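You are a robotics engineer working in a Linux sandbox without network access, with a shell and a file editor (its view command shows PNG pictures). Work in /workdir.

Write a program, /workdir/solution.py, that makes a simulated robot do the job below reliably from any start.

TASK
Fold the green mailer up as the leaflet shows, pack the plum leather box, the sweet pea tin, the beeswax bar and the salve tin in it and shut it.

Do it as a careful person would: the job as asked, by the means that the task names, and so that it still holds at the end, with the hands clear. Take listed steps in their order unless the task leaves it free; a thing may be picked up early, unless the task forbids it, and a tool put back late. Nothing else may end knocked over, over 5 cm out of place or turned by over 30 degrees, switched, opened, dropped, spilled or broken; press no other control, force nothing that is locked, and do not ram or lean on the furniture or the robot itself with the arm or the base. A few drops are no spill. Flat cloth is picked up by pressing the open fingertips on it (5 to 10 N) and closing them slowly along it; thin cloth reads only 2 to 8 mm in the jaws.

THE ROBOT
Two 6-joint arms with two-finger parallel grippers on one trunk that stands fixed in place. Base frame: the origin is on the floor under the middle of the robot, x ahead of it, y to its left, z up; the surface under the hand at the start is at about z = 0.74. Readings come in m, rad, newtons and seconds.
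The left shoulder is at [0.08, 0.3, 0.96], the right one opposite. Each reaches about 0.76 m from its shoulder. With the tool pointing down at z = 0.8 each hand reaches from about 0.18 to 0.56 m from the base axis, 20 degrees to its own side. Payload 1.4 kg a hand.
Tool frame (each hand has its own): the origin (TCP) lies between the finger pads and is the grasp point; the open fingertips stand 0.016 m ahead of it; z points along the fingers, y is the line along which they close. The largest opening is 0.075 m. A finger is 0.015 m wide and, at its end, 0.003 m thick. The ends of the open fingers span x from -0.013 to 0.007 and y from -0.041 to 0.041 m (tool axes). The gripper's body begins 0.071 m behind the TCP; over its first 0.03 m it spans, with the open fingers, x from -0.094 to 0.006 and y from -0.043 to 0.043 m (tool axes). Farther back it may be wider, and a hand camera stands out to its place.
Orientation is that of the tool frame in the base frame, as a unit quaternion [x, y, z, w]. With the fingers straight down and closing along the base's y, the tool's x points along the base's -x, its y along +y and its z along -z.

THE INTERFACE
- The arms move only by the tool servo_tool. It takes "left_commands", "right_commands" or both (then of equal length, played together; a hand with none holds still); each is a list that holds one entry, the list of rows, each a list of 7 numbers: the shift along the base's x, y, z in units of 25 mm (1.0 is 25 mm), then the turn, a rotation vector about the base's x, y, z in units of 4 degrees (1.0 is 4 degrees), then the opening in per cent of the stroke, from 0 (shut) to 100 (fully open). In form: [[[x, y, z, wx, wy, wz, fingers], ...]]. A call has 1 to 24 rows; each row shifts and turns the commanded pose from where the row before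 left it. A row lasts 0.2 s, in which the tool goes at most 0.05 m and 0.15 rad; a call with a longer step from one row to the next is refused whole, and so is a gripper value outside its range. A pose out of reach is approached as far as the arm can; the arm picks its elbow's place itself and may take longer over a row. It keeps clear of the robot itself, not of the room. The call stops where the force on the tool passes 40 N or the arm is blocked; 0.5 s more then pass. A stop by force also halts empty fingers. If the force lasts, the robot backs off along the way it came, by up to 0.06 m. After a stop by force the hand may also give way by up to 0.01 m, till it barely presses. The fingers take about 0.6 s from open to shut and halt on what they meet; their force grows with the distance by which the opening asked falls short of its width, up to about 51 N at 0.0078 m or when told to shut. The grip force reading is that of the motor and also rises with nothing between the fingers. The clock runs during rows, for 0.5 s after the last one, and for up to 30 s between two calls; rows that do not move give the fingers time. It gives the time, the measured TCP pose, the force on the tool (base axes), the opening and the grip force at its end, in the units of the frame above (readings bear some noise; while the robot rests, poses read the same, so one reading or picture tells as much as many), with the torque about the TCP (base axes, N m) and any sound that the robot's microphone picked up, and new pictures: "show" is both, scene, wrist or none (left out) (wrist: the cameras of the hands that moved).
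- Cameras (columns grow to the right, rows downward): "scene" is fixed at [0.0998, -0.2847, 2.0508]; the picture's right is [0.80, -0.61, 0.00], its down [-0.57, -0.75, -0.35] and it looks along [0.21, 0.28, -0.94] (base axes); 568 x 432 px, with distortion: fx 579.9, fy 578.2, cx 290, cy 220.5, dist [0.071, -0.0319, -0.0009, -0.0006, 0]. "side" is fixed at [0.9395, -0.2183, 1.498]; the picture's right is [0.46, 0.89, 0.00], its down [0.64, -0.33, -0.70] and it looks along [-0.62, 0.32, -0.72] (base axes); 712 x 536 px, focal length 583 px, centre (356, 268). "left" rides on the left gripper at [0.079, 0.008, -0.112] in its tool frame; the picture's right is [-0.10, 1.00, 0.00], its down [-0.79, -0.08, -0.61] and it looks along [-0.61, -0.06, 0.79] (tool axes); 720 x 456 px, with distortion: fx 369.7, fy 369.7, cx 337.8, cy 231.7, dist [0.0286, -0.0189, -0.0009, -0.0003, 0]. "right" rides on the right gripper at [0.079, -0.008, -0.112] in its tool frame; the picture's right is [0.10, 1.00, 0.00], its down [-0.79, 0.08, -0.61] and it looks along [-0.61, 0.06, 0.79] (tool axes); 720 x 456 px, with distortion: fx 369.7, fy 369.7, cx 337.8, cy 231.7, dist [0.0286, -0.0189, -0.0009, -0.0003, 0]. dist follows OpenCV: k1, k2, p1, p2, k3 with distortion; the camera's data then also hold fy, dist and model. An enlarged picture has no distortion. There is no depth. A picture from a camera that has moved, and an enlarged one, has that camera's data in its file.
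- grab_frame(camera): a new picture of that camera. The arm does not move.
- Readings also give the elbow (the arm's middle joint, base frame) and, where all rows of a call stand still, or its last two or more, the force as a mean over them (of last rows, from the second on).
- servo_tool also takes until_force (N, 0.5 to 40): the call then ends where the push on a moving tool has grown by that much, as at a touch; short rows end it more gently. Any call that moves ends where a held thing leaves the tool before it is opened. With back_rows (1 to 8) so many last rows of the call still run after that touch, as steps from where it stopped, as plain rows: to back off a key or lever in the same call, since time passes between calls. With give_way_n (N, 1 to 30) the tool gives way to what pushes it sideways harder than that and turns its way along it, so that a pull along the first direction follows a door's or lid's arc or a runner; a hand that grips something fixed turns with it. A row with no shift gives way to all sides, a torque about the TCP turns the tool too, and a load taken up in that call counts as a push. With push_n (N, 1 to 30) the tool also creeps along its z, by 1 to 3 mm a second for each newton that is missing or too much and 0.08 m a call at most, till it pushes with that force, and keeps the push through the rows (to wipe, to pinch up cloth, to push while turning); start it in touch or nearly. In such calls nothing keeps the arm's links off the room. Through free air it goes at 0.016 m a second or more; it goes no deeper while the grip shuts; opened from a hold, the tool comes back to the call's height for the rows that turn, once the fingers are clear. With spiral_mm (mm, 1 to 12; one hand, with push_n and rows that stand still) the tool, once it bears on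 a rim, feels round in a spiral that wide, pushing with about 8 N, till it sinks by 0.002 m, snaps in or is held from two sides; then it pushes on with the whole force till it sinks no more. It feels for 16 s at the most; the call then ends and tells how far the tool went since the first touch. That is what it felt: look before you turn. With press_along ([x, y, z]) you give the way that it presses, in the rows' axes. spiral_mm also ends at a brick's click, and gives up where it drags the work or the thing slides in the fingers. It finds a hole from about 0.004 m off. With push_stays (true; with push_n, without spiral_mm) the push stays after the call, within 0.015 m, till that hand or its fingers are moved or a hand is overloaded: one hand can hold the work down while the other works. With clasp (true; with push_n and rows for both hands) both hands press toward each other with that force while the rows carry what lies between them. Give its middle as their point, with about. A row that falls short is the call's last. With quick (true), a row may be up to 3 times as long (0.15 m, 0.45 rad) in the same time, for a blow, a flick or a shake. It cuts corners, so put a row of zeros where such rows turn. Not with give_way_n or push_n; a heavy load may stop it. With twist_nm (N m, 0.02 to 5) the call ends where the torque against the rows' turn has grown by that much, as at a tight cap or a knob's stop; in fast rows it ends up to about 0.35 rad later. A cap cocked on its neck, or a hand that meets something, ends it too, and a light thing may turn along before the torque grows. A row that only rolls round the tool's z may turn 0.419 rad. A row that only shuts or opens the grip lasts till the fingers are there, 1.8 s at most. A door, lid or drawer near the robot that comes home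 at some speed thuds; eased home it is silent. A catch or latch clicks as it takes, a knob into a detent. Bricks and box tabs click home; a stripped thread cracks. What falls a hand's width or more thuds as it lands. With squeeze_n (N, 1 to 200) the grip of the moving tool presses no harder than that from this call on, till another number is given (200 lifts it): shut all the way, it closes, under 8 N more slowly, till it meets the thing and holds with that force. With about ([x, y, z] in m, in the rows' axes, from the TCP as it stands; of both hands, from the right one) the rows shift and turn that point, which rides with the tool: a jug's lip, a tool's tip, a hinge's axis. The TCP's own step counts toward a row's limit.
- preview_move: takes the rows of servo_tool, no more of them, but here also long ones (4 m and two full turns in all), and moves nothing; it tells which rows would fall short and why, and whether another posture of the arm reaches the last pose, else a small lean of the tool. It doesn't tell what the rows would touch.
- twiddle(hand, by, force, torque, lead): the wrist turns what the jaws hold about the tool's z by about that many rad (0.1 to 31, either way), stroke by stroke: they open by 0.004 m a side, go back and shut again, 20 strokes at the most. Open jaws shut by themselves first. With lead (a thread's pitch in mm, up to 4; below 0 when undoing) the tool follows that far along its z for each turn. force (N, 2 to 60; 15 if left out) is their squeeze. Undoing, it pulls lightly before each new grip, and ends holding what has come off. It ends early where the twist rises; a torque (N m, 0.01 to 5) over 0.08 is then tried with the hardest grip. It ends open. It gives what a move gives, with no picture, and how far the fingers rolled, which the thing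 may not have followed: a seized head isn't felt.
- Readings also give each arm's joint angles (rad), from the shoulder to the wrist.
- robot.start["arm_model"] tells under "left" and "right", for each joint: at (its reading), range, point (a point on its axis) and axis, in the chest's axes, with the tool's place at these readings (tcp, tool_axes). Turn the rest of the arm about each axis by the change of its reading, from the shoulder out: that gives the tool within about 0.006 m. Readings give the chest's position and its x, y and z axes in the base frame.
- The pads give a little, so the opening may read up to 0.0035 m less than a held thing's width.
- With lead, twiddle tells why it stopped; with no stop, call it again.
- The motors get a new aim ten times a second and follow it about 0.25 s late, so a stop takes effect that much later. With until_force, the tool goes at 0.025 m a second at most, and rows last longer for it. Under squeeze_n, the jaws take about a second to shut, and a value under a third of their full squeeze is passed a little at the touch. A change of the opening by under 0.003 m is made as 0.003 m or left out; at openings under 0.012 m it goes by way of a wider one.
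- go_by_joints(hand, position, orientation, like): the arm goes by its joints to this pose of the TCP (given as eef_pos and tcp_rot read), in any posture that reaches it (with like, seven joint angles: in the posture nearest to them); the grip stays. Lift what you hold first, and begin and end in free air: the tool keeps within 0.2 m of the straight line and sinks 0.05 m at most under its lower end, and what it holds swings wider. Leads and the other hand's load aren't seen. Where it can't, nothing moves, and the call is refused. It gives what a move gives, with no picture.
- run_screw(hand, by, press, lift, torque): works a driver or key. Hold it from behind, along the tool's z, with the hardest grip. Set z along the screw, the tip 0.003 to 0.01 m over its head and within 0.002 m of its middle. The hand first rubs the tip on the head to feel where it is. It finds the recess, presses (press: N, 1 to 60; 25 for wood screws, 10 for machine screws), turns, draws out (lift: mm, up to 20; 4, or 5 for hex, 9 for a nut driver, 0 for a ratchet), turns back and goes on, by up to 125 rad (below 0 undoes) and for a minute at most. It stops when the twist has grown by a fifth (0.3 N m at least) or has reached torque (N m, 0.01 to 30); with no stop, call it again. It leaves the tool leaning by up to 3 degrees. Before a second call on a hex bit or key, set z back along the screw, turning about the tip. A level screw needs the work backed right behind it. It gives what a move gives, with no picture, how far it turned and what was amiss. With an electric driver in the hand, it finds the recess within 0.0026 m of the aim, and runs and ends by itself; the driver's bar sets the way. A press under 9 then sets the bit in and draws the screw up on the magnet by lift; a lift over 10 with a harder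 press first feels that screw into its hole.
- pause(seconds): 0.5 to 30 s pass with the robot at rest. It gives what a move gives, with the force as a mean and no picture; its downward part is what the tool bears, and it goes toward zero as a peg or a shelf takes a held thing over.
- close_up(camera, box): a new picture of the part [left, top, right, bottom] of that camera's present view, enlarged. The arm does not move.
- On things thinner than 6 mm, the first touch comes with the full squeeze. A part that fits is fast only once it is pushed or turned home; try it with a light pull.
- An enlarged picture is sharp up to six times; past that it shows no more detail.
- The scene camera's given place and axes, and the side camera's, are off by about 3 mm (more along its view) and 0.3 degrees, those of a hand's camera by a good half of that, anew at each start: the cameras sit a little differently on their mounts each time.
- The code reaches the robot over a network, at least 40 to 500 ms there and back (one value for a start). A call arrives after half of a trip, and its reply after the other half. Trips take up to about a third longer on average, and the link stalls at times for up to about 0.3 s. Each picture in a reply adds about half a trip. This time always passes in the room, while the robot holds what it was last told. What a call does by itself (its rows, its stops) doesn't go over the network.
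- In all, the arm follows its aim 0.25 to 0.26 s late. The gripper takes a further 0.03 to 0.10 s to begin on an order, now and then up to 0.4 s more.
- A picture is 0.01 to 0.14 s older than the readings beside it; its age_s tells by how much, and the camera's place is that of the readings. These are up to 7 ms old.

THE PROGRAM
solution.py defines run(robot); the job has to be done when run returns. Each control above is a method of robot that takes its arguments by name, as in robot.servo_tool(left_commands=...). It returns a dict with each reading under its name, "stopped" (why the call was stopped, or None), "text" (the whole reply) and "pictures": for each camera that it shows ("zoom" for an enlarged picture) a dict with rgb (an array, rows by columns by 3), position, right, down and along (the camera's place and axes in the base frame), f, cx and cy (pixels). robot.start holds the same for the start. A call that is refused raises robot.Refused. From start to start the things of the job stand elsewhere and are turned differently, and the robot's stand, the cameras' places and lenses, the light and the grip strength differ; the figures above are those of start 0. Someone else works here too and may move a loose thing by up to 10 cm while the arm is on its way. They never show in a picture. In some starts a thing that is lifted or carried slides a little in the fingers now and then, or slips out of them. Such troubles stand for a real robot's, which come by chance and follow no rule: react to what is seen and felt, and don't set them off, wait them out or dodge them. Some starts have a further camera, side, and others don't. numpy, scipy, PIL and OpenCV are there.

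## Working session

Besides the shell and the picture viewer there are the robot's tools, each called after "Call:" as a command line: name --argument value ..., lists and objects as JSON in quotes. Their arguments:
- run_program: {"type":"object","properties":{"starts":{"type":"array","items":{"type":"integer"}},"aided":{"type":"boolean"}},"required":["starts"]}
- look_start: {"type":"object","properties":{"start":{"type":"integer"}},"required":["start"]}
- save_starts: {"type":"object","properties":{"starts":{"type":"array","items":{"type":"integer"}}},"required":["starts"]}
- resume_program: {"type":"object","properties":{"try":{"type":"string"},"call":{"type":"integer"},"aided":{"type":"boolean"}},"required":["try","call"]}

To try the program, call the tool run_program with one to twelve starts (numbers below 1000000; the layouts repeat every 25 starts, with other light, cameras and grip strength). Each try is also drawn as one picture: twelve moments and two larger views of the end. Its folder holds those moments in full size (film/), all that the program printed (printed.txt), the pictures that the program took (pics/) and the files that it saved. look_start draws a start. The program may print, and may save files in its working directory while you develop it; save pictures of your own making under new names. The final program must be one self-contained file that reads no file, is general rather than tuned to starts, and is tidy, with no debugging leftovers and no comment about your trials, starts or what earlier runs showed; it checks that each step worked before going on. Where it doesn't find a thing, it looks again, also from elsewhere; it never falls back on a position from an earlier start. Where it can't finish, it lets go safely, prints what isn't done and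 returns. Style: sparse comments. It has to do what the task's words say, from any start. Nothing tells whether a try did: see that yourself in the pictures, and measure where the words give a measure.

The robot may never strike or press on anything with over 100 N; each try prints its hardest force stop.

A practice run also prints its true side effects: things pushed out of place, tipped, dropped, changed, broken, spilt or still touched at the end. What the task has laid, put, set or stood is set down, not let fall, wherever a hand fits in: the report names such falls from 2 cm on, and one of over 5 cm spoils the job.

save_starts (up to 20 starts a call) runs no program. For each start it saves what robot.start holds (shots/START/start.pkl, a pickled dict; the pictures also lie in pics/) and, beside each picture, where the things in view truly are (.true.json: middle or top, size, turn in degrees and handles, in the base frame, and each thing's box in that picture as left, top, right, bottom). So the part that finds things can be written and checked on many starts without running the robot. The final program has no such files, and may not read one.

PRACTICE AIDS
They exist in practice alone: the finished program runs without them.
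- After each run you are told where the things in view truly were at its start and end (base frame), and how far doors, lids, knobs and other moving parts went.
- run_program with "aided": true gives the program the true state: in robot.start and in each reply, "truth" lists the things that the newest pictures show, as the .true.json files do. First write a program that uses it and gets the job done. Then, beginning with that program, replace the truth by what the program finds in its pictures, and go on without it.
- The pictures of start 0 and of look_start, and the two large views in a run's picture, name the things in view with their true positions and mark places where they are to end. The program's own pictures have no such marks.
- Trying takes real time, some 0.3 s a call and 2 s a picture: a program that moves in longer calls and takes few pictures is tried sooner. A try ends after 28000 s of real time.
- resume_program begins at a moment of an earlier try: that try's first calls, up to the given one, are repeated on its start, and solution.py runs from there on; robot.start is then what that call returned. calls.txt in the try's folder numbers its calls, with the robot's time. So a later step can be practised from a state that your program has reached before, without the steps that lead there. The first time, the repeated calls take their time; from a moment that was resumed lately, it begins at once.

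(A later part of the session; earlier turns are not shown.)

```bash
cd /workdir; cat src/d_view.py src/e_motion.py
```

```text
CORNERS = np.array([[a, b, c] for a in (-1, 1) for b in (-1, 1) for c in (-1, 1)])


class View:
    """A picture with its camera, and its pixels sorted by colour."""

    def __init__(self, camera, picture, joints):
        self.camera, self.joints = camera, joints
        axes = np.c_[picture['right'], picture['down'], picture['along']]
        self.T = self.given = pose(Rot.from_matrix(axes).as_matrix(), picture['position'])
        self.f = np.array([picture['f'], picture.get('fy') or picture['f']])
        self.c = np.array([picture['cx'], picture['cy']]) - 0.5
        self.dist = np.zeros(5) if picture.get('dist') is None else np.array(picture['dist'], float)
        self.rgb = cv2.GaussianBlur(np.asarray(picture['rgb'], np.float32), (0, 0), 0.7)
        self.shape = self.rgb.shape[:2]
        r, g, b = cv2.split(self.rgb)
        self.tint = g - np.maximum(r, b)
        self.green = self.tint / (self.rgb.max(-1) + 12)
        self.hidden = np.zeros(self.shape, np.uint8)

    def pixels(self, X):
        """Pixels of points given in the camera's frame."""
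        z = np.maximum(X[..., 2], 0.004)
        x, y = X[..., 0] / z, X[..., 1] / z
        k1, k2, p1, p2, k3 = self.dist
        r2 = np.minimum(x * x + y * y, 1.8)
        g = 1 + r2 * (k1 + r2 * (k2 + r2 * k3))
        xy = np.stack([x * g + p1 * 2 * x * y + p2 * (r2 + 2 * x * x), y * g + p1 * (r2 + 2 * y * y) + p2 * 2 * x * y], -1)
        return xy * self.f + self.c

    def project(self, X):
        return self.pixels(apply(inv(self.T), X))

    def depth(self, X):
        return (X - self.T[:3, 3]) @ self.T[:3, 2]

    def sample(self, image, uv, outside=0):
        flat = np.ascontiguousarray(uv, np.float32).reshape(-1, 2)
        padded = np.resize(flat, (max(1, -(-len(flat) // 1000)), 1000, 2))
        got = cv2.remap(image, padded, None, cv2.INTER_LINEAR, borderMode=cv2.BORDER_CONSTANT, borderValue=outside)
        return got.reshape((-1,) + image.shape[2:])[:len(flat)].reshape(uv.shape[:-1] + image.shape[2:])

    def shows(self, uv):
        return self.sample(self.hidden, uv, 1) == 0

    def hide(self, balls, boxes):
        self.hidden[:] = 0
        for X, radii in balls:
            for uv, z, r in zip(self.project(X), self.depth(X), radii):
                if z > r + 0.03 and np.abs(uv).max() < 3000:
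                    cv2.circle(self.hidden, tuple(np.round(uv).astype(int)), int(self.f[0] * (1.15 * r + 0.003) / z), 1, -1)
        for T, half in boxes:
            X = apply(T, CORNERS * half)
            if self.depth(X).min() > 0.03:
                cv2.fillConvexPoly(self.hidden, cv2.convexHull(np.clip(self.project(X), -9e3, 9e3).astype(np.int32)), 1)

    def edges(self, poses, names):
        """For each panel: the points where its face should be seen to end, and the way out in the picture."""
        eye, found = self.T[:3, 3], []
        for name in names:
            panel, T = PANELS[name], poses[name]
            spots = panel.spots + CARD * EZ * (apply(inv(T), eye)[2] > 0)
            X, out = apply(T, spots), panel.normals @ T[:3, :3].T
            sight = eye - X
            sight /= np.linalg.norm(sight, axis=1)[:, None]
            uv, scale = self.project(X), self.f[0] / np.maximum(self.depth(X), 0.01)
            along = np.cross(T[:3, 2], out)
            t = self.project(X + 0.001 * along) - uv
            n = np.c_[t[:, 1], -t[:, 0]] / (np.linalg.norm(t, axis=1)[:, None] + 1e-9)
            n *= np.where(((self.project(X + 0.001 * out) - uv) * n).sum(1) < 0, -1, 1)[:, None]
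            ok = (self.depth(X) > 0.04) & self.shows(uv) & (np.abs(sight @ T[:3, 2]) * scale > 70)
            across = np.cross(along, sight)
            across *= (np.sign((across * out).sum(1)) / (np.linalg.norm(across, axis=1) + 1e-9))[:, None]
            rim = np.abs((across @ T[:3, 2])) * CARD * scale * ((sight * out).sum(1) > 0) * panel.cut
            found.append((name, spots[ok], X[ok], uv[ok], n[ok], across[ok] / scale[ok, None], rim[ok]))
        edges = []
        for name, spots, X, uv, n, pixel, rim in found:
            if len(X):
                front = first_hit(eye, np.r_[X - 2 * pixel, X + 2.5 * pixel], poses, name).reshape(2, -1)
                ok = (front.min(0) > 0.998) & ((rim > 1.3) | (front[1] == np.inf))
                edges.append((name, spots[ok], uv[ok], n[ok]))
        return edges

    def green_ends(self, uv, n, reach):
        """How far along n the nearest end of the green lies; nan where there is none within reach."""
        most = int(reach.max())
        offsets = np.arange(-most - 3, most + 4)
        line = uv[:, None] + offsets[:, None] * n[:, None]
        green, tint, clear = self.sample(self.green, line), self.sample(self.tint, line), self.shows(line)
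        drop = tint[:, 2:-4] - tint[:, 4:-2]
        before, after = np.maximum(green[:, :-6], green[:, 1:-5]), np.minimum(green[:, 4:-2], green[:, 5:-1])
        good = (before > 0.06) & (after < 0.45 * before) & clear[:, :-6] & clear[:, 6:] & (drop > 3)
        good[:, 1:-1] &= (drop[:, 1:-1] >= drop[:, :-2]) & (drop[:, 1:-1] > drop[:, 2:])
        good[:, [0, -1]] = False
        good &= np.abs(offsets[3:-3]) <= reach[:, None]
        k = np.clip(np.where(good, np.abs(offsets[3:-3]), 1e3).argmin(1), 1, 2 * most - 1)
        a, b, c = (drop[np.arange(len(k)), k + d] for d in (-1, 0, 1))
        return np.where(good.any(1), offsets[k + 3] + 0.5 * (a - c) / np.minimum(a - 2 * b + c, -1e-6), np.nan)


def twists(axes, points):
    return np.c_[axes, np.cross(points, axes)]


def slides(axes):
    return np.c_[np.zeros((len(axes), 3)), axes]


def nudge(T, d):
    return T @ pose(rot(d[3:], 1), d[:3])


class Belief:
    """What is known of the joints' offsets, the cameras' places, the mailer's place and its fold angles."""

    def __init__(self):
        def mount(shift, turn):
            return [shift / 1000] * 3 + [rad(turn)] * 3

        parts = {'place': [0.015, 0.015, rad(3)], 'scene': mount(6, 0.35), 'side': mount(6, 0.35)}
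        for hand in HANDS:
            parts.update({hand + ' joints': rad([1, 1, 1.3, 2, 2, 2]), hand: mount(1.7, 0.2), hand + ' play': mount(0.6, 0.12)})
        parts.update({name: [rad(0.1)] for name in FOLDS})
        ends = np.cumsum([len(part) for part in parts.values()])
        self.at = {name: slice(end - len(part), end) for (name, part), end in zip(parts.items(), ends)}
        self.first = np.concatenate(list(parts.values()))
        self.x, self.P = np.zeros(ends[-1]), np.diag(self.first ** 2)

    def __getitem__(self, name):
        return self.x[self.at[name]]

    def set(self, name, value, sigma):
        at = self.at[name]
        self.x[at], self.P[at], self.P[:, at] = value, 0, 0
        self.P[at, at] = np.diag(np.broadcast_to(np.square(sigma), at.stop - at.start))

    def loosen(self, name, sigma):
        at = self.at[name]
        self.P[at, at] += np.diag(np.broadcast_to(np.square(sigma), at.stop - at.start))

    def doubt(self, name):
        return np.sqrt(np.diag(self.P)[self.at[name]])

    @property
    def M(self):
        x, y, yaw = self['place']
        return pose(rot(EZ, yaw), (x, y, TABLE_Z))

    @property
    def angles(self):
        return {name: deg(self[name][0]) for name in FOLDS}

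    def poses(self, changes=None):
        return panel_poses(self.M, {**self.angles, **(changes or {})})

    def tool(self, hand, q):
        return joint_frames(hand, q + self[hand + ' joints'])[0]

    def aim(self, view):
        """Put the view's camera where it is believed to be; returns how each unknown moves the world in it."""
        camera, moves = view.camera, np.zeros((len(self.x), 6))
        if camera in HANDS:
            q = view.joints[camera]
            T, points, axes = joint_frames(camera, q + self[camera + ' joints'])
            view.T = nudge(T @ inv(joint_frames(camera, q)[0]) @ view.given, self[camera] + self[camera + ' play'])
            moves[self.at[camera + ' joints']] = -twists(axes, points)
        else:
            view.T = nudge(view.given, self[camera])
        axes = view.T[:3, :3].T
        for name in (camera, camera + ' play'):
            if name in self.at:
                moves[self.at[name]] = -np.r_[slides(axes), twists(axes, view.T[:3, 3])]
        moves[self.at['place']] = np.r_[slides([EX, EY]), twists([EZ], self.M[:3, 3])]
        return moves

    def rows(self, view, moves, poses, name, spots, n):
        X = apply(poses[name], spots)
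        uv = view.project(X)
        slope = np.stack([((view.project(X + 1e-4 * e) - uv) * n).sum(1) / 1e-4 for e in np.eye(3)], 1)
        moves = moves.copy()
        for fold in PANELS[name].chain:
            T = poses[fold]
            moves[self.at[fold]] = twists([T[:3, :3] @ PANELS[fold].axis], apply(T, PANELS[fold].point))
        return np.c_[np.cross(X, slope), slope] @ moves.T, np.hypot(0.6, 0.0004 * np.linalg.norm(slope, axis=1))

    def fit(self, views, schedule=(1, 0.7, 0.5, 0.3, 0.17, 0.08, 0, 0)):
        """Fit all unknowns to the card's edges; returns for each panel how many were expected and found."""
        for hand in HANDS:
            self.set(hand + ' play', 0, self.first[self.at[hand + ' play']])
        prior, root = self.x.copy(), np.linalg.cholesky(self.P + 1e-14 * np.eye(len(self.x)))
        H, u = np.eye(len(prior)), np.zeros(len(prior))
        for share in schedule:
            poses, parts, tally = self.poses(), [], {name: np.zeros(2) for name in PANELS}
            for view in views:
                moves = self.aim(view)
                for name, spots, uv, n in view.edges(poses, PANELS):
                    if len(spots):
                        J, noise = self.rows(view, moves, poses, name, spots, n)
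                        J = J @ root
                        reach = np.clip(2.5 * share * np.linalg.norm(J, axis=1), 2 + 2 * noise, 55)
                        off = view.green_ends(uv, n, reach)
                        ok = np.isfinite(off)
                        tally[name] += len(ok), (np.abs(off[ok]) < 2.5 * noise[ok]).sum()
                        parts.append((J[ok], off[ok], np.maximum(noise, reach / 5)[ok]))
            if not parts:
                break
            J, off, scale = (np.concatenate(part) for part in zip(*parts))
            step = np.zeros(len(u))
            for _ in range(6):
                w = 0.25 / (scale ** 2 + (off - J @ step) ** 2)
                H = J.T @ (w[:, None] * J) + np.eye(len(u))
                step = np.linalg.solve(H, J.T @ (w * off) - u)
            u += step
            self.x = prior + root @ u
        self.P = root @ np.linalg.solve(H, root.T)
        for view in views:
            self.aim(view)
        return tally

    def probes(self, view):
        """Points that should look green (+1) and points round them that should not (-1), in the mailer's frame."""
        poses = self.poses()
        inner = [apply(poses[name], (panel.spots - 0.008 * panel.normals)[::4]) for name, panel in PANELS.items() if 'top' not in name]
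        outer = [apply(poses[name], (panel.spots + 0.012 * panel.normals)[::3]) for name, panel in PANELS.items()]
        inner, outer = np.concatenate(inner), np.concatenate(outer)
        outer = outer[first_hit(view.T[:3, 3], outer, poses) == np.inf]
        weights = np.r_[np.full(len(inner), 1 / len(inner)), np.full(len(outer), -1 / max(len(outer), 1))]
        return apply(inv(self.M), np.r_[inner, outer]), weights

    def search(self, views, span, turn):
        """Move the mailer to where its shape covers the green best; returns how well, from -1 to 1."""
        for step in (0.016, 0.004):
            shifts = np.arange(-span, span + 1e-6, step)
            shifts = np.stack(np.meshgrid(shifts, shifts, [0]), -1).reshape(-1, 1, 3)
            turns = steps(-turn, turn, 5 * step)
            score, seen = np.zeros((2, len(turns), len(shifts)))
            for view in views:
                X, weights = self.probes(view)
                green = np.clip(view.green / 0.05 - 1, -1, 1) * (view.hidden == 0)
                for k, angle in enumerate(turns):
                    uv = view.project(apply(self.M @ pose(rot(EZ, angle)), X) + shifts)
                    score[k] += view.sample(green, uv) @ weights
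                    seen[k] += view.shows(uv) @ np.abs(weights)
            k, best = np.unravel_index((score / np.sqrt(seen + 0.3)).argmax(), score.shape)
            self.x[self.at['place']] += (*shifts[best, 0, :2], turns[k])
            span, turn = step, 5 * step
        return score[k, best] / (seen[k, best] + 0.1)

    def scan(self, views, fold):
        """Set a fold to the angle at which the most of its edges are seen."""
        now, doubt = deg(self[fold][0]), deg(self.doubt(fold)[0])
        names = [name for name, panel in PANELS.items() if fold in panel.chain]
        angles, scores = steps(max(now - 3 * doubt, -20), min(now + 3 * doubt, 180), 3), []
        for angle in angles:
            poses, score = self.poses({fold: angle}), -((angle - now) / doubt) ** 2 / 2
            for view in views:
                edges = view.edges(poses, names)
                if sum(len(edge[1]) for edge in edges):
                    X = np.concatenate([apply(poses[name], spots) for name, spots, _, _ in edges])
                    uv, n = (np.concatenate([edge[k] for edge in edges]) for k in (2, 3))
                    reach = 2 + 0.002 * view.f[0] / view.depth(X)
                    off = np.nan_to_num(view.green_ends(uv, n, reach), nan=99)
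                    score += (np.maximum(1 - (off / reach) ** 2, 0) - 0.4).sum()
            scores.append(score)
        self.set(fold, rad(angles[np.argmax(scores)]), rad(min(doubt, 4)))


def friction(hand, q):
    """How far each joint stops short of its aim."""
    T, points, axes = joint_frames(hand, q)
    masses = ((1.4, points[1:3].mean(0)), (1.0, points[2:4].mean(0)), (0.45, points[4]), (0.9, apply(T, (-0.044, 0, -0.09))))
    load = sum(np.cross(centre - points[1], 9.81 * mass * EZ) @ axes[1] for mass, centre in masses)
    return np.array([0.007, 0.005 + 0.0021 * abs(load), 0.015, 0.012, 0.014, 0.011])


class Aim:
    """A wanted true tool pose, with the jaws' opening and the force that the fingertips are to exert."""

    def __init__(self, T, gap=None, push=(0, 0, 0)):
        self.T, self.gap, self.push = T, gap, np.array(push, float)


class Arm:
    """Turns wanted poses into commands that allow for the joints' offsets, friction and softness."""

    def __init__(self, hand, reading, belief):
        self.hand, self.belief = hand, belief
        self.read(reading)
        self.restart(STROKE)

    def read(self, reading):
        self.q = np.delete(reading[self.hand + '_joint angles'], 2)
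        self.gap = reading[self.hand + '_finger_gap']
        self.force = np.array(reading[self.hand + '_ft_force'])

    def restart(self, gap):
        self.wanted, self.way, self.trim = self.q.copy(), np.zeros(6), np.zeros(6)
        self.sent, self.aim = joint_frames(self.hand, self.q)[0], Aim(self.T, gap)

    @property
    def T(self):
        return self.belief.tool(self.hand, self.q)

    def command(self, aim):
        q = solve_joints(self.hand, aim.T) - self.belief[self.hand + ' joints']
        moved = q - self.wanted
        self.way = np.clip(self.way + moved / 0.002, -1, 1)
        self.trim = self.trim * np.exp(-np.abs(moved) / 0.03)
        self.wanted, self.aim = q, aim
        q = q + self.way * friction(self.hand, q) + self.trim + give(self.hand, q, aim.push)
        return joint_frames(self.hand, np.clip(q, Q_MIN + 0.01, Q_MAX - 0.01))[0]

    def correct(self):
        """Lean on each joint that has stuck short of its place."""
        miss = self.wanted - self.q
        off = np.abs(miss) > np.array([1.5, 1.5, 1.5, 3, 3, 8]) / 1000
        turned = off & (np.sign(miss) != self.way)
        self.trim = np.where(turned, 0, self.trim + off * np.clip(miss, -0.012, 0.012))
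        self.way = np.where(off, np.sign(miss), self.way)

    def rows_to(self, T, gap, n):
        rows, self.sent = [row(self.sent, T, gap, n)] * n, T
        return rows


def row(A, B, gap, parts=1):
    shift, turn = (B[:3, 3] - A[:3, 3]) / 0.025, deg(rotvec(B[:3, :3] @ A[:3, :3].T)) / 4
    return [float(v) for v in (*shift / parts, *turn / parts, np.clip(100 * gap / STROKE, 0, 100))]


def spread(last, path, step, turn):
    """One aim a row along a list of aims, at an even pace."""
    aims = [last]
    for aim in path:
        aims.append(Aim(aim.T, aims[-1].gap if aim.gap is None else aim.gap, aim.push))
    lengths = [max(d / step, a / turn, np.linalg.norm(A.push - B.push) / 8, 0.01)
               for A, B in zip(aims, aims[1:]) for d, a in [distance(A.T, B.T)]]
    marks = np.r_[0, np.cumsum(lengths)]

    def at(share):
        k = min(np.searchsorted(marks, share * marks[-1] - 1e-9), len(lengths))
        A, B, t = aims[k - 1], aims[k], (share * marks[-1] - marks[k - 1]) / lengths[k - 1]
        return Aim(between(A.T, B.T, t), B.gap, A.push + t * (B.push - A.push))

    return marks[-1], at


class Rig:
    def __init__(self, robot):
        self.robot, self.belief = robot, Belief()
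        self.arms = {hand: Arm(hand, robot.start, self.belief) for hand in HANDS}

    def call(self, control, **arguments):
        reply = getattr(self.robot, control)(**arguments)
        if 'left_joint angles' in reply:
            for arm in self.arms.values():
                arm.read(reply)
        return reply

    def move(self, paths, step=0.025, turn=0.11, rest=0, **options):
        """Take the hands together along their lists of aims."""
        saved = {hand: dict(vars(arm)) for hand, arm in self.arms.items()}
        paths = {hand: spread(self.arms[hand].aim, path, step, turn) for hand, path in paths.items()}
        count = int(np.ceil(max(length for length, _ in paths.values())))
        rows, sent = {hand: [] for hand in paths}, {hand: [] for hand in HANDS}
        for share in np.r_[np.arange(1, count + 1) / count, np.ones(rest)]:
            goals = {hand: self.arms[hand].command(at(share)) for hand, (_, at) in paths.items()}
            n = int(np.ceil(max(max(d / 0.049, a / 0.148, 1) for hand, T in goals.items()
                                for d, a in [distance(self.arms[hand].sent, T)])))
            for hand, T in goals.items():
                rows[hand] += self.arms[hand].rows_to(T, self.arms[hand].aim.gap, n)
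            for hand, arm in self.arms.items():
                sent[hand] += [arm.sent] * n
        if not self.allowed({hand: np.array(poses) for hand, poses in sent.items()}, saved):
            for hand, arm in self.arms.items():
                vars(arm).update(saved[hand])
            raise Failure('the arms would come too near each other')
        for first in range(0, len(sent['left']), 24):
            reply = self.call('servo_tool', **{hand + '_commands': [r[first:first + 24]] for hand, r in rows.items()}, **options)
            if reply['stopped'] or 'out of reach' in reply['text']:
                for hand in paths:
                    self.realign(hand, reply['stopped'])
                raise Failure(f"a hand was held up ({reply['stopped'] or 'out of reach'})")

    def allowed(self, sent, saved):
        """Where the way is tight, ask the robot whether it would follow it."""
        balls = {hand: body(hand, solve_joints(hand, poses), self.arms[hand].aim.gap, COARSE) for hand, poses in sent.items()}
        room = apart(*balls.values())
        for X, radii in balls.values():
            room = np.minimum(room, stand_room(X, radii))
        tight = [k for k in np.argsort(room)[:8] if room[k] < 0.012]
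        if not tight:
            return True
        rows = {}
        for hand, poses in sent.items():
            picked = [saved[hand]['sent'], *poses[sorted({*tight, *range(0, max(tight), len(poses) // 15 + 1)})]]
            rows[hand + '_commands'] = [[row(A, B, self.arms[hand].aim.gap) for A, B in zip(picked, picked[1:])]]
        return 'fall short' not in self.call('preview_move', **rows)['text']

    def realign(self, hand, stopped):
        arm = self.arms[hand]
        T = joint_frames(hand, arm.q)[0]
        if not stopped:
            with suppress(self.robot.Refused):
                self.call('go_by_joints', hand=hand, position=T[:3, 3].tolist(),
                          orientation=Rot.from_matrix(T[:3, :3]).as_quat().tolist())
        arm.restart(arm.aim.gap)
        arm.sent = T

    def settle(self, hands, within=0.002, tries=2):
        for _ in range(tries):
            late = [hand for hand in hands if distance(self.arms[hand].T, self.arms[hand].aim.T)[0] > within]
            if not late:
                return
            for hand in late:
                self.arms[hand].correct()
            self.move({hand: [self.arms[hand].aim] for hand in late})
```

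```bash
cd /workdir; cat src/g_work.py src/x_base.py; cat exp.py; cat mk.sh; cat dev.py
```

```text
def facing(z, x):
    z = unit(z)
    x = unit(x - z * (z @ x))
    return np.c_[x, np.cross(z, x), z]


def by_tip(R, point, tip=TIP):
    return pose(R, point - R @ tip)


def upright(most):
    return ORIENTATIONS[-ORIENTATIONS[:, 2, 2] > np.cos(rad(most))]


DIRECTIONS = np.array([unit(d) for d in product((-1, -0.4, 0, 0.4, 1), repeat=3) if max(map(abs, d)) == 1])
HOLD, PRY = 22, 6


def crease(fold, angle):
    """About the torque that bends a crease on."""
    return PANELS[fold].length * (0.75 + angle / 400)


PARKED = {hand: Aim(pose(facing(-EZ, np.array([-0.5, s, 0])), (0.31, 0.3 * s, 0.93)), 0.04) for hand, s in SIDE.items()}


class Work(Rig):
    def __init__(self, robot):
        super().__init__(robot)
        self.things, self.fixtures = {}, []

    def space(self, changes=None):
        return Space(self.belief.poses(changes), self.fixtures + list(self.things.values()))

    def ways(self, goals, state):
        """Clear ways for the hands, taken in the order given, or None."""
        now, ways = {hand: arm.aim for hand, arm in self.arms.items()}, {}
        for hand, goal in goals.items():
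            other, gap = now[OTHER[hand]], max(now[hand].gap, goal.gap)
            alone = self.space(state)
            space = alone.beside(OTHER[hand], other.T, other.gap, other.push)
            if space.cost(hand, goal.T[None], gap)[0] > alone.cost(hand, goal.T[None], gap)[0] + TIGHT:
                return None
            way = route(hand, now[hand].T, goal.T, gap, space)
            if not way:
                return None
            ways[hand] = [Aim(T, goal.gap if k > len(way) // 3 else now[hand].gap) for k, T in enumerate(way)] + [goal]
            now[hand] = goal
        return ways

    def together(self, ways):
        balls = []
        for hand, way in ways.items():
            at = spread(self.arms[hand].aim, way, 0.045, 0.135)[1]
            balls.append(body(hand, solve_joints(hand, np.array([at(t).T for t in np.arange(1, 20) / 20])), STROKE, COARSE))
        return apart(*balls).min() > ARM_MARGIN

    def arrange(self, goals, state=None, last=False):
        """Bring the hands to these aims through free space."""
        goals = {hand: goal for hand, goal in goals.items() if max(distance(self.arms[hand].aim.T, goal.T)) > 1e-4}
        if not goals:
            return
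        ways = self.ways(goals, state) or len(goals) > 1 and self.ways(dict(reversed(goals.items())), state)
        if not ways:
            if last:
                raise Failure('there is no clear way for the hands')
            self.arrange(PARKED, state, True)
            return self.arrange(goals, state, True)
        for batch in [ways] if len(ways) > 1 and self.together(ways) else [dict([way]) for way in ways.items()]:
            self.move(batch, 0.045, 0.135)

    def holder(self, hand, names, spaces, line):
        """The best pose in which a shut hand holds the mailer down, near the line (point, direction) of a push."""
        poses, points = self.belief.poses(), []
        for name in names:
            ring = PANELS[name].rings[0]
            low, high = ring.min(0) + 0.018, ring.max(0) - 0.018
            points += [apply(poses[name], (x, y, CARD)) for x in steps(low[0], high[0], 0.035) for y in steps(low[1], high[1], 0.032)]
        T = by_tip(upright(16)[None], np.array(points)[:, None]).reshape(-1, 4, 4)
        aside = np.cross(T[:, :3, 3] - line[0], line[1])[:, 2]
        wish = (aside / 0.025) ** 2 + (deg(np.arccos(-T[:, 2, 2])) / 6) ** 2
        strokes = np.stack([pose(p=0.035 * EZ) @ T] + [T] * len(spaces), 1)
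        best, worst = choose(hand, strokes, [Station(spaces[0])] + [Station(space, 0, -HOLD * EZ) for space in spaces], wish)
        return T[best], worst, wish[best]

    def way_off(self, hand, T, gap, space, length=0.03):
        """The shift that takes a hand most freely away from where it touches."""
        lengths = np.array([0.25, 0.5, 1]) * length
        poses = pose(p=DIRECTIONS[:, None] * lengths[:, None]) @ T
        cost = space.cost(hand, poses.reshape(-1, 4, 4), gap, 0.009).reshape(poses.shape[:2])
        return length * DIRECTIONS[(cost.sum(1) + 3 * DIRECTIONS @ T[:3, 2]).argmin()]

    def plan_pry(self, hand, fold, name, spots, out, angle, clear):
        M, gap = self.belief.M, 0.05
        out, along = M[:3, :3] @ out, M[:3, :3] @ np.cross(EZ, out)
        states = [{fold: a} for a in steps(0, angle, 10)]
        frames, strokes, wish = [self.belief.poses(state)[name] for state in states], [], []
        for spot, jaw, lean in product(spots, (1, -1), range(-36, 37, 6)):
            R = rot(along, rad(5)) @ facing(-EZ, jaw * along) @ rot(EY, rad(lean))
            tip = TIP + (0.006 * np.sign(lean), jaw * gap / 2, 0)
            edge = [apply(T, spot) for T in frames]
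            points = [edge[0] + clear * out + 0.035 * EZ, edge[0] + clear * out] + edge
            strokes.append(by_tip(R, np.array(points), tip))
            wish.append((lean / 10) ** 2)
        stations = [Station(self.space(), gap)] * 2 + [Station(self.space(state), gap, -PRY * out) for state in states]
        best, worst = choose(hand, np.array(strokes), stations, wish)
        if worst > TIGHT:
            return None
        path = strokes[best]
        spaces = [s.space.beside(hand, T, gap, s.push) for s, T in zip(stations, path)]
        hold, tight, aside = self.holder(OTHER[hand], ['floor'], spaces, (path[2, :3, 3], out))
        if tight > TIGHT:
            return None
        return worst + tight + aside + wish[best], hand, path, gap, hold

    def press_down(self, hand, T, force):
        return [Aim(shifted(T, 0.004 * EZ), 0), Aim(T, 0, -force * EZ)]

    def pry(self, fold, name, spots, out, angle, clear=0.012):
        """Lift a panel that lies flat, by the friction of a finger pad pressed against its edge."""
        plans = [plan for hand in HANDS for plan in [self.plan_pry(hand, fold, name, spots, out, angle, clear)] if plan]
        if not plans:
            raise Failure(f'no hand can get at the edge of the {name}')
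        _, hand, path, gap, hold = min(plans, key=lambda plan: plan[0])
        arm, other, before = self.arms[hand], OTHER[hand], self.belief.M
        self.arrange({hand: Aim(path[0], gap), other: Aim(shifted(hold, 0.035 * EZ), 0)})
        self.look([hand])
        path, hold = (self.belief.M @ inv(before) @ T for T in (path, hold))
        out = self.belief.M[:3, :3] @ out
        self.move({hand: [Aim(shifted(path[1], 0.008 * EZ))], other: [Aim(shifted(hold, 0.012 * EZ))]}, 0.015)
        self.settle([hand])
        self.move({hand: [Aim(path[1], gap, -2 * EZ)], other: self.press_down(other, hold, HOLD)}, 0.006)
        self.move({hand: [Aim(path[2], gap, -1.5 * EZ), Aim(path[2], gap, -EZ - PRY * out)]}, 0.005, rest=1)
        miss = arm.T[:3, 3] - path[2, :3, 3]
        if abs(miss @ out) < 0.011:
            axis = self.belief.M[:3, :3] @ PANELS[fold].axis
            lift = crease(fold, 20) * rad(angle) / np.linalg.norm(np.diff(path[2:, :3, 3], axis=0), axis=1).sum()
            arc = [Aim(shifted(T, miss), gap, rot(axis, rad(a)) @ (min(a / 10, 1) * lift * EZ - PRY * out))
                   for T, a in zip(path[2:], steps(0, angle, 10))]
            self.move({hand: arc[1:]}, 0.008)
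            self.report()
            self.creased({fold: angle})
        T = arm.aim.T
        self.move({hand: [Aim(shifted(T, 0.003 * out)), Aim(shifted(T, clear * out + 0.012 * EZ)), Aim(shifted(T, clear * out + 0.035 * EZ))]}, 0.012)
        self.let_go(other)

    def let_go(self, hand):
        T = self.arms[hand].aim.T
        self.move({hand: [Aim(T), Aim(shifted(T, 0.035 * EZ))]}, 0.02)

    def creased(self, state):
        for fold, angle in state.items():
            self.belief.set(fold, max(self.belief[fold][0], rad(0.58 * (angle - 12))), rad(3 + angle / 25))

    def behind(self, hand, name, spot, frame):
        """Puts the shut fingers, however they are turned, against a panel's outer face with their tips at the spot."""
        centres, radii, jaws = FINE[hand]
        near = (jaws != 0) & (centres[:, 2] > -0.03)
        centres, radii = centres[near] - TIP, radii[near]

        def place(R):
            X = centres @ R.transpose(0, 2, 1) @ frame[:3, :3]
            over = PANELS[name].beyond((X[..., :2] + spot[:2]).reshape(-1, 2)).reshape(X.shape[:2]) < 0.003
            sink = np.where(over, X[..., 2] + radii, 0).max(1)
            points = apply(frame, spot) - sink[:, None] * frame[:3, 2]
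            return by_tip(R, points), (sink / 0.005) ** 2 + 8 * (1 + R[:, 2, 2]) ** 2 + 4 * (1 - R[:, :, 2] @ frame[:3, 2])

        return place

    def plan_push(self, hand, name, spot, states, held, supports):
        frames = [self.belief.poses(state)[name] for state in states]
        points, stations = np.array([apply(T, spot) for T in frames]), []
        for k, (state, frame) in enumerate(zip(states, frames)):
            a, b = max(k - 1, 0), max(k, 1)
            work = sum(crease(fold, state[fold]) * rad(states[b][fold] - states[a][fold]) for fold in state)
            push = min(k, 1) * work / np.linalg.norm(points[b] - points[a]) * frame[:3, 2]
            stations.append(Station(self.space(state), 0, push, self.behind(hand, name, spot, frame)))
        line = points[0], unit((points[-1] - points[0]) * (1, 1, 0))
        other = OTHER[hand]
        guess = [s.space.beside(hand, by_tip(facing(f[:3, 2] * 0.3 - EZ - 0.6 * SIDE[hand] * EY, -EX), p), 0)
                 for s, f, p in zip(stations[:held], frames, points)]
        hold, tight, aside = self.holder(other, supports, guess, line)
        for k, station in enumerate(stations):
            station.space = station.space.beside(other, *((hold, 0, -HOLD * EZ) if k < held else (PARKED[other].T, 0)))
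        path, worst = steer(hand, stations)
        if path is None:
            return None
        spaces = [s.space.beside(hand, T, 0, s.push) for s, T in zip(stations[:held], path)]
        hold, tight, aside = self.holder(other, supports, spaces, line)
        if max(worst, tight) > TIGHT:
            return None
        return worst + tight + aside, hand, [Aim(T, 0, s.push) for T, s in zip(path, stations)], hold

    def push(self, spots, states, held=None, supports=('floor',), press=0.0):
        """Fold through the states with shut fingertips at one of the spots (hand, panel, point).

        The other hand holds the mailer down for the first held states."""
        held, plans = held or len(states), []
        for hand, name, spot in spots:
            plan = self.plan_push(hand, name, spot, states, held, supports)
            plans += [plan] if plan else []
            if plan and plan[0] < 20:
                break
        if not plans:
            raise Failure(f'no hand can get behind the {spots[0][1]}')
        _, hand, path, hold = min(plans, key=lambda plan: plan[0])
        other, before = OTHER[hand], self.belief.M
        off = self.way_off(hand, path[0].T, 0, self.space().beside(other, hold, 0))
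        self.arrange({hand: Aim(shifted(path[0].T, off), 0), other: Aim(shifted(hold, 0.035 * EZ), 0)})
        self.look([hand])
        change = self.belief.M @ inv(before)
        path, hold = [Aim(change @ aim.T, 0, aim.push) for aim in path], change @ hold
        self.move({hand: path[:1], other: self.press_down(other, hold, HOLD)}, 0.008)
        self.move({hand: path[1:held]}, 0.014)
        if held < len(path):
            self.report()
            self.let_go(other)
            self.arrange({other: PARKED[other]}, states[held - 1], True)
            self.move({hand: path[held:]}, 0.014)
        last = path[-1]
        if press:
            self.move({hand: [Aim(last.T, 0, last.push + press * unit(last.push))]}, rest=1)
        self.report()
        self.creased(states[-1])
        rests = self.belief.angles
        back = [aim for aim, state in zip(path, states) if any(state[fold] > rests[fold] - 25 for fold in state)]
        end = back[0].T
        off = self.way_off(hand, end, 0, self.space().beside(other, self.arms[other].aim.T, 0))
        self.move({hand: [Aim(aim.T) for aim in back[::-1]] + [Aim(shifted(end, off))]}, 0.025)
        if held == len(path):
            self.let_go(other)


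import pickle, os, time, traceback
np.set_printoptions(suppress=True, precision=3, linewidth=200)
LOG = open('log.txt', 'w')
def log(*a):
    print(*a, file=LOG, flush=True)
OFF = {'left': rad([-0.27, 0.45, -0.45, 0.67, -0.08, -2.79]), 'right': rad([-0.81, 0.2, 0.74, -0.47, -1.59, 1.49])}
SHORT = lambda k: k.replace('left ', 'L').replace('right ', 'R').replace(' wall', '').replace('wall ', '').replace('lid wing', 'wing').replace('front ear', 'fe').replace('back ear', 'be').replace('lid tuck', 'tuck').replace(' flap', '')
LONG = {SHORT(n): n for n in FOLDS}
def tool(down, across):
    z = unit(down); x = unit(np.asarray(across, float) - z * (z @ across))
    return np.c_[x, np.cross(z, x), z]
import io
class _P(pickle.Pickler):
    def persistent_id(s, o):
        if isinstance(o, type) and globals().get(o.__name__) is o: return o.__name__
class _U(pickle.Unpickler):
    def persistent_load(s, n): return globals()[n]
class X(globals().get('Job') or globals().get('Work') or Rig):
    def __init__(s, robot):
        s.n = 0; s.fing = {}; s.ang = {}; s.data = []; s.t = 0
        s.cams = {k: {a: b for a, b in v.items() if a != 'rgb'} for k, v in (robot.start.get('pictures') or {}).items()}
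        super().__init__(robot)
    def start2(s):
        s.belief.set('place', (.377, .052, rad(-3.5)), 1e-3)
        for h in HANDS: s.belief.set(h + ' joints', OFF[h], rad(.3)); s.arms[h].aim.T = s.arms[h].T
        s.true_things(s.robot.start)
        return s
    def true_things(s, r):
        for t in r.get('truth', []):
            if t['name'] in ('plum leather box', 'sweet pea tin', 'beeswax bar', 'salve tin'):
                s.things[t['name']] = pose(rot(EZ, rad(t['yaw'])), t['centre']), np.array(t['size']) / 2
    def report(s):
        s.peek((30, 0, 60), .6)
        for h, a in s.arms.items():
            if np.abs(a.aim.push).max() > .5 and a.aim.push[2] > -20:
                d = solve_joints(h, a.sent) - a.q
                tau = STIFFNESS * (d - a.way * friction(h, a.q)); J = np.array([give(h, a.q, e) * STIFFNESS for e in np.eye(3)]); w = 1 / (STIFFNESS * friction(h, a.q))
                F = np.linalg.lstsq(J.T * w[:, None], tau * w, rcond=None)[0]
                log('      force', h, (F @ s.M[:3, :3]).round(1), 'ff', (a.aim.push @ s.M[:3, :3]).round(1))
    M = property(lambda s: s.belief.M)
    def checkpoint(s, name):
        d = dict(s.__dict__); d.pop('robot')
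        _P(open(f'ck_{name}.pkl', 'wb')).dump(d); log('CHECKPOINT', name, s.n, f't={s.t}')
    @classmethod
    def restore(c, robot, f):
        s = c.__new__(c); s.__dict__.update(_U(open('/workdir/runs/' + f, 'rb')).load()); s.robot = robot; s.data = []
        return s
    def call(s, control, **k):
        before = {h: a.q.copy() for h, a in s.arms.items()}
        r = super().call(control, **k); s.n += 1; s.t = r.get('time', s.t)
        if control == 'servo_tool':
            extra = [l for l in r['text'].split('\n') if not l.startswith(('time', 'left_', 'right_', 'chest', 'left joints', 'right joints', 'truth')) and l]
            log(s.n, f'{s.t:.0f}s', *[f"{h[0]} {s.tip(h).round().astype(int).tolist()} e{((a.T[:3,3]-a.aim.T[:3,3])@s.M[:3,:3]*1000).round(0).astype(int).tolist()} F{a.force.round().astype(int).tolist()} g{a.gap*1000:.1f}" for h, a in s.arms.items() if h + '_commands' in k], r['stopped'] or '', extra or '')
            for h, a in s.arms.items():
                if h + '_commands' in k:
                    s.data.append(dict(n=s.n, h=h, q=a.q, before=before[h], cmd=solve_joints(h, a.sent), wanted=a.wanted, way=a.way, push=a.aim.push, rows=k[h + '_commands'][0], F=a.force))
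            pickle.dump(s.data, open('data.pkl', 'wb'))
        return r
    def tip(s, h):
        return (apply(inv(s.M) @ s.arms[h].T, (0, s.fing.get(h, 0) * s.arms[h].gap / 2, .016)) * 1000).round(1)
    def at(s, p, R, f=0, gap=.075, push=(0, 0, 0)):
        a = Aim(s.M @ pose(R, np.array(p) / 1000 - R @ np.array([0, f * gap / 2, .016])), gap, s.M[:3, :3] @ push); a.f = f
        return a
    def go(s, left=None, right=None, settle=False, **k):
        P = {h: v if isinstance(v, list) else [v] for h, v in (('left', left), ('right', right)) if v is not None}
        for h, v in P.items():
            for a in v:
                s.fing[h] = getattr(a, 'f', 0)
                if joint_room(solve_joints(h, a.T)) < .02: log('   TIGHT', h, solve_joints(h, a.T))
        r = s.move(P, **k)
        if settle: s.settle(P)
        return r
    def zoom(s, cam, X, size):
        if cam not in s.cams: s.cams[cam] = {a: b for a, b in s.call('grab_frame', camera=cam)['pictures'][cam].items() if a != 'rgb'}
        p = s.cams[cam]
        d = np.asarray(X) - p['position']; z = d @ p['along']
        u = p['cx'] + p['f'] * d @ p['right'] / z; v = p['cy'] + p['f'] * d @ p['down'] / z
        H, W = (432, 568) if cam == 'scene' else (536, 712)
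        w = min(W, p['f'] * size / z); h = w * H / W
        u = np.clip(u, w / 2, W - w / 2); v = np.clip(v, h / 2, H - h / 2)
        return s.call('close_up', camera=cam, box=[int(u - w / 2), int(v - h / 2), int(u + w / 2), int(v + h / 2)])
    def truth(s, r, adopt=False):
        a = {SHORT(t['name'][13:]): t['now'] for t in r.get('truth', []) if 'now' in t and t['name'].startswith('green')}
        m = [t for t in r.get('truth', []) if t['name'] == 'green mailer']
        if m:
            s.trueM = pose(rot(EZ, rad(m[0]['yaw'] + 90)), m[0]['centre'][:2] + [.74])
            m = (apply(inv(s.M), m[0]['centre']) * 1000).round().astype(int).tolist(), round(deg(rotvec(s.trueM[:3, :3] @ s.M[:3, :3].T))[2]), m[0]['tilt']
        s.ang.update(a)
        log('   TRUTH', s.n, m, ' '.join(f'{k}:{v:.0f}' for k, v in sorted(a.items()) if abs(v) > .6))
        if adopt:
            if m: s.belief.set('place', (*s.trueM[:2, 3], heading(s.trueM)), [1e-3, 1e-3, .01])
            for k, v in a.items():
                if k in LONG: s.belief.set(LONG[k], rad(v), .01)
                else: log('?', k)
        return a
    def peek(s, X=(0, 0, 30), size=.45, cams=('side',), adopt=False):
        for c in cams:
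            a = s.truth(s.zoom(c, apply(s.M, np.array(X) / 1000), size), adopt)
        return a
class T2(X):
    def look(s, cams=()):
        if cams: s.call('grab_frame', camera=cams[0])
        s.peek((30, 0, 60), .7, adopt=True)
def guard(f):
    def run(robot):
        try: f(robot)
        except Exception:
            log(traceback.format_exc()[-1200:])
    return run
@guard
def run(robot):
    x=T2(robot).start2()
    x.pry('back','right back ear',[mm(131,-115,0)],EX,45,.005)
    x.look(); x.checkpoint('a')
    if x.belief.angles['back']<10:
        x.pry('front','front',[mm(-134,y,0) for y in (-70,-30,30,70)],-EX,45)
        x.look(); x.checkpoint('b'); return
    S=[{'back':a} for a in steps(x.belief.angles['back']-3,174,13)]
    x.push([(h,h+' wing',mm(208,s*132,0)) for h,s in SIDE.items()],S,9,press=1)
    x.look(); x.checkpoint('back')
#!/bin/bash
cd /workdir; cat src/[a-w]_*.py src/x_base.py $@ > solution.py; python3 -m py_compile solution.py
import sys,glob,pickle,json,time
from util import load,truth,Image
for _f in sorted(glob.glob('/workdir/src/[a-w]_*.py')):
    exec(compile(open(_f).read(),_f,'exec'))
np.set_printoptions(suppress=True,precision=3,linewidth=200)
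def true_M(s):
    T=truth(s);m=T['green mailer'];c=np.array(m['centre']);a=rad(m['yaw']+90)
    return pose(rot(EZ,a),(c[0],c[1],.74))
def grid(ims,cols,w=None,out='/workdir/pics/a.png'):
    w=w or ims[0].shape[1];h=int(w*ims[0].shape[0]/ims[0].shape[1])
    ims=[cv2.resize(i,(w,h),interpolation=cv2.INTER_AREA) for i in ims]
    while len(ims)%cols: ims.append(ims[0]*0)
    Image.fromarray(np.vstack([np.hstack(ims[i:i+cols]) for i in range(0,len(ims),cols)])).save(out)
def draw(panels,hands,centre,az=-35,el=30,size=.6,boxes=(),W=480,text=''):
    """orthographic sketch; hands: list of (hand,T,gap)"""
    f=np.array([np.cos(rad(el))*np.cos(rad(az)),np.cos(rad(el))*np.sin(rad(az)),-np.sin(rad(el))]);r=unit(np.cross(f,EZ));d=np.cross(f,r)
    P=lambda X:np.round(np.c_[(X-centre)@r,(X-centre)@d]*W/size+(W/2,W*.45)).astype(np.int32)
    im=np.full((W*3//4,W,3),235,np.uint8);items=[]
    for n,T in panels.items():
        X=apply(T,np.c_[PANELS[n].rings[0],np.zeros(len(PANELS[n].rings[0]))]);items.append(((X.mean(0)-centre)@f+(1 if X[:,2].max()<.745 else 0),'p',X,abs(T[:3,2]@unit([.3,.5,.8]))))
    for T,h in list(boxes)+STAND[:1]:
        C=apply(T,np.array([[a,b,c] for a in(-1,1) for b in(-1,1) for c in(-1,1)])*h);items.append((-9,'b',C,0))
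    for h,T,g in hands:
        X,rr=body(h,solve_joints(h,T),g,FINE)
        for x,a in zip(X[0],rr): items.append(((x-centre)@f,'s',x[None],(a,h)))
    for _,k,X,e in sorted(items,key=lambda i:-i[0]):
        if k=='p': cv2.fillPoly(im,[P(X)],(40,int(110+90*e),60));cv2.polylines(im,[P(X)],True,(0,60,0),1)
        elif k=='b':
            U=P(X)
            for i in range(8):
                for j in (1,2,4):
                    if not i&j: cv2.line(im,tuple(U[i]),tuple(U[i|j]),(120,120,120),1)
        else:
            cv2.circle(im,tuple(P(X)[0]),max(1,int(e[0]*W/size)),(200,120,110) if e[1]=='left' else (110,130,210),-1);cv2.circle(im,tuple(P(X)[0]),max(1,int(e[0]*W/size)),(60,60,60),1)
    cv2.putText(im,text,(4,14),0,.45,(0,0,0))
    return im
def overlay(v,poses,marks=True):
    im=np.clip(255*(v.rgb/255)**.75,0,255).astype(np.uint8).copy()
    im[v.hidden>0,2]=170
    for name,p in PANELS.items():
        X=apply(poses[name],np.c_[p.rings[0],np.full(len(p.rings[0]),CARD*(apply(inv(poses[name]),v.T[:3,3])[2]>0))])
        if v.depth(X).min()>.01 and not marks: cv2.polylines(im,[np.round(v.project(X)*16).astype(np.int32)],True,(255,255,0),1,cv2.LINE_AA,4)
    if marks:
      for name,sp,uv,n in v.edges(poses,PANELS):
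        if not len(sp): continue
        off=v.green_ends(uv,n,np.full(len(uv),4.))
        for u,o in zip(uv,off): cv2.circle(im,tuple(np.round(u).astype(int)),1,(255,255,0) if abs(o)<2 else (255,0,0),-1)
    return im
def start_views(s):
    st=pickle.load(open(f'/workdir/shots/{s}/start.pkl','rb'))
    J={h:np.delete(st[h+'_joint angles'],2) for h in HANDS}
    return {c:View(c,p,J) for c,p in st['pictures'].items()}
def hide(b,v,gaps=(.075,.075)):
    b.aim(v)
    v.hide([(lambda X,r:(X[0],r))(*body(h,v.joints[h]+b[h+' joints'],g,FINE)) for h,g in zip(HANDS,gaps)],STAND[:1])
```

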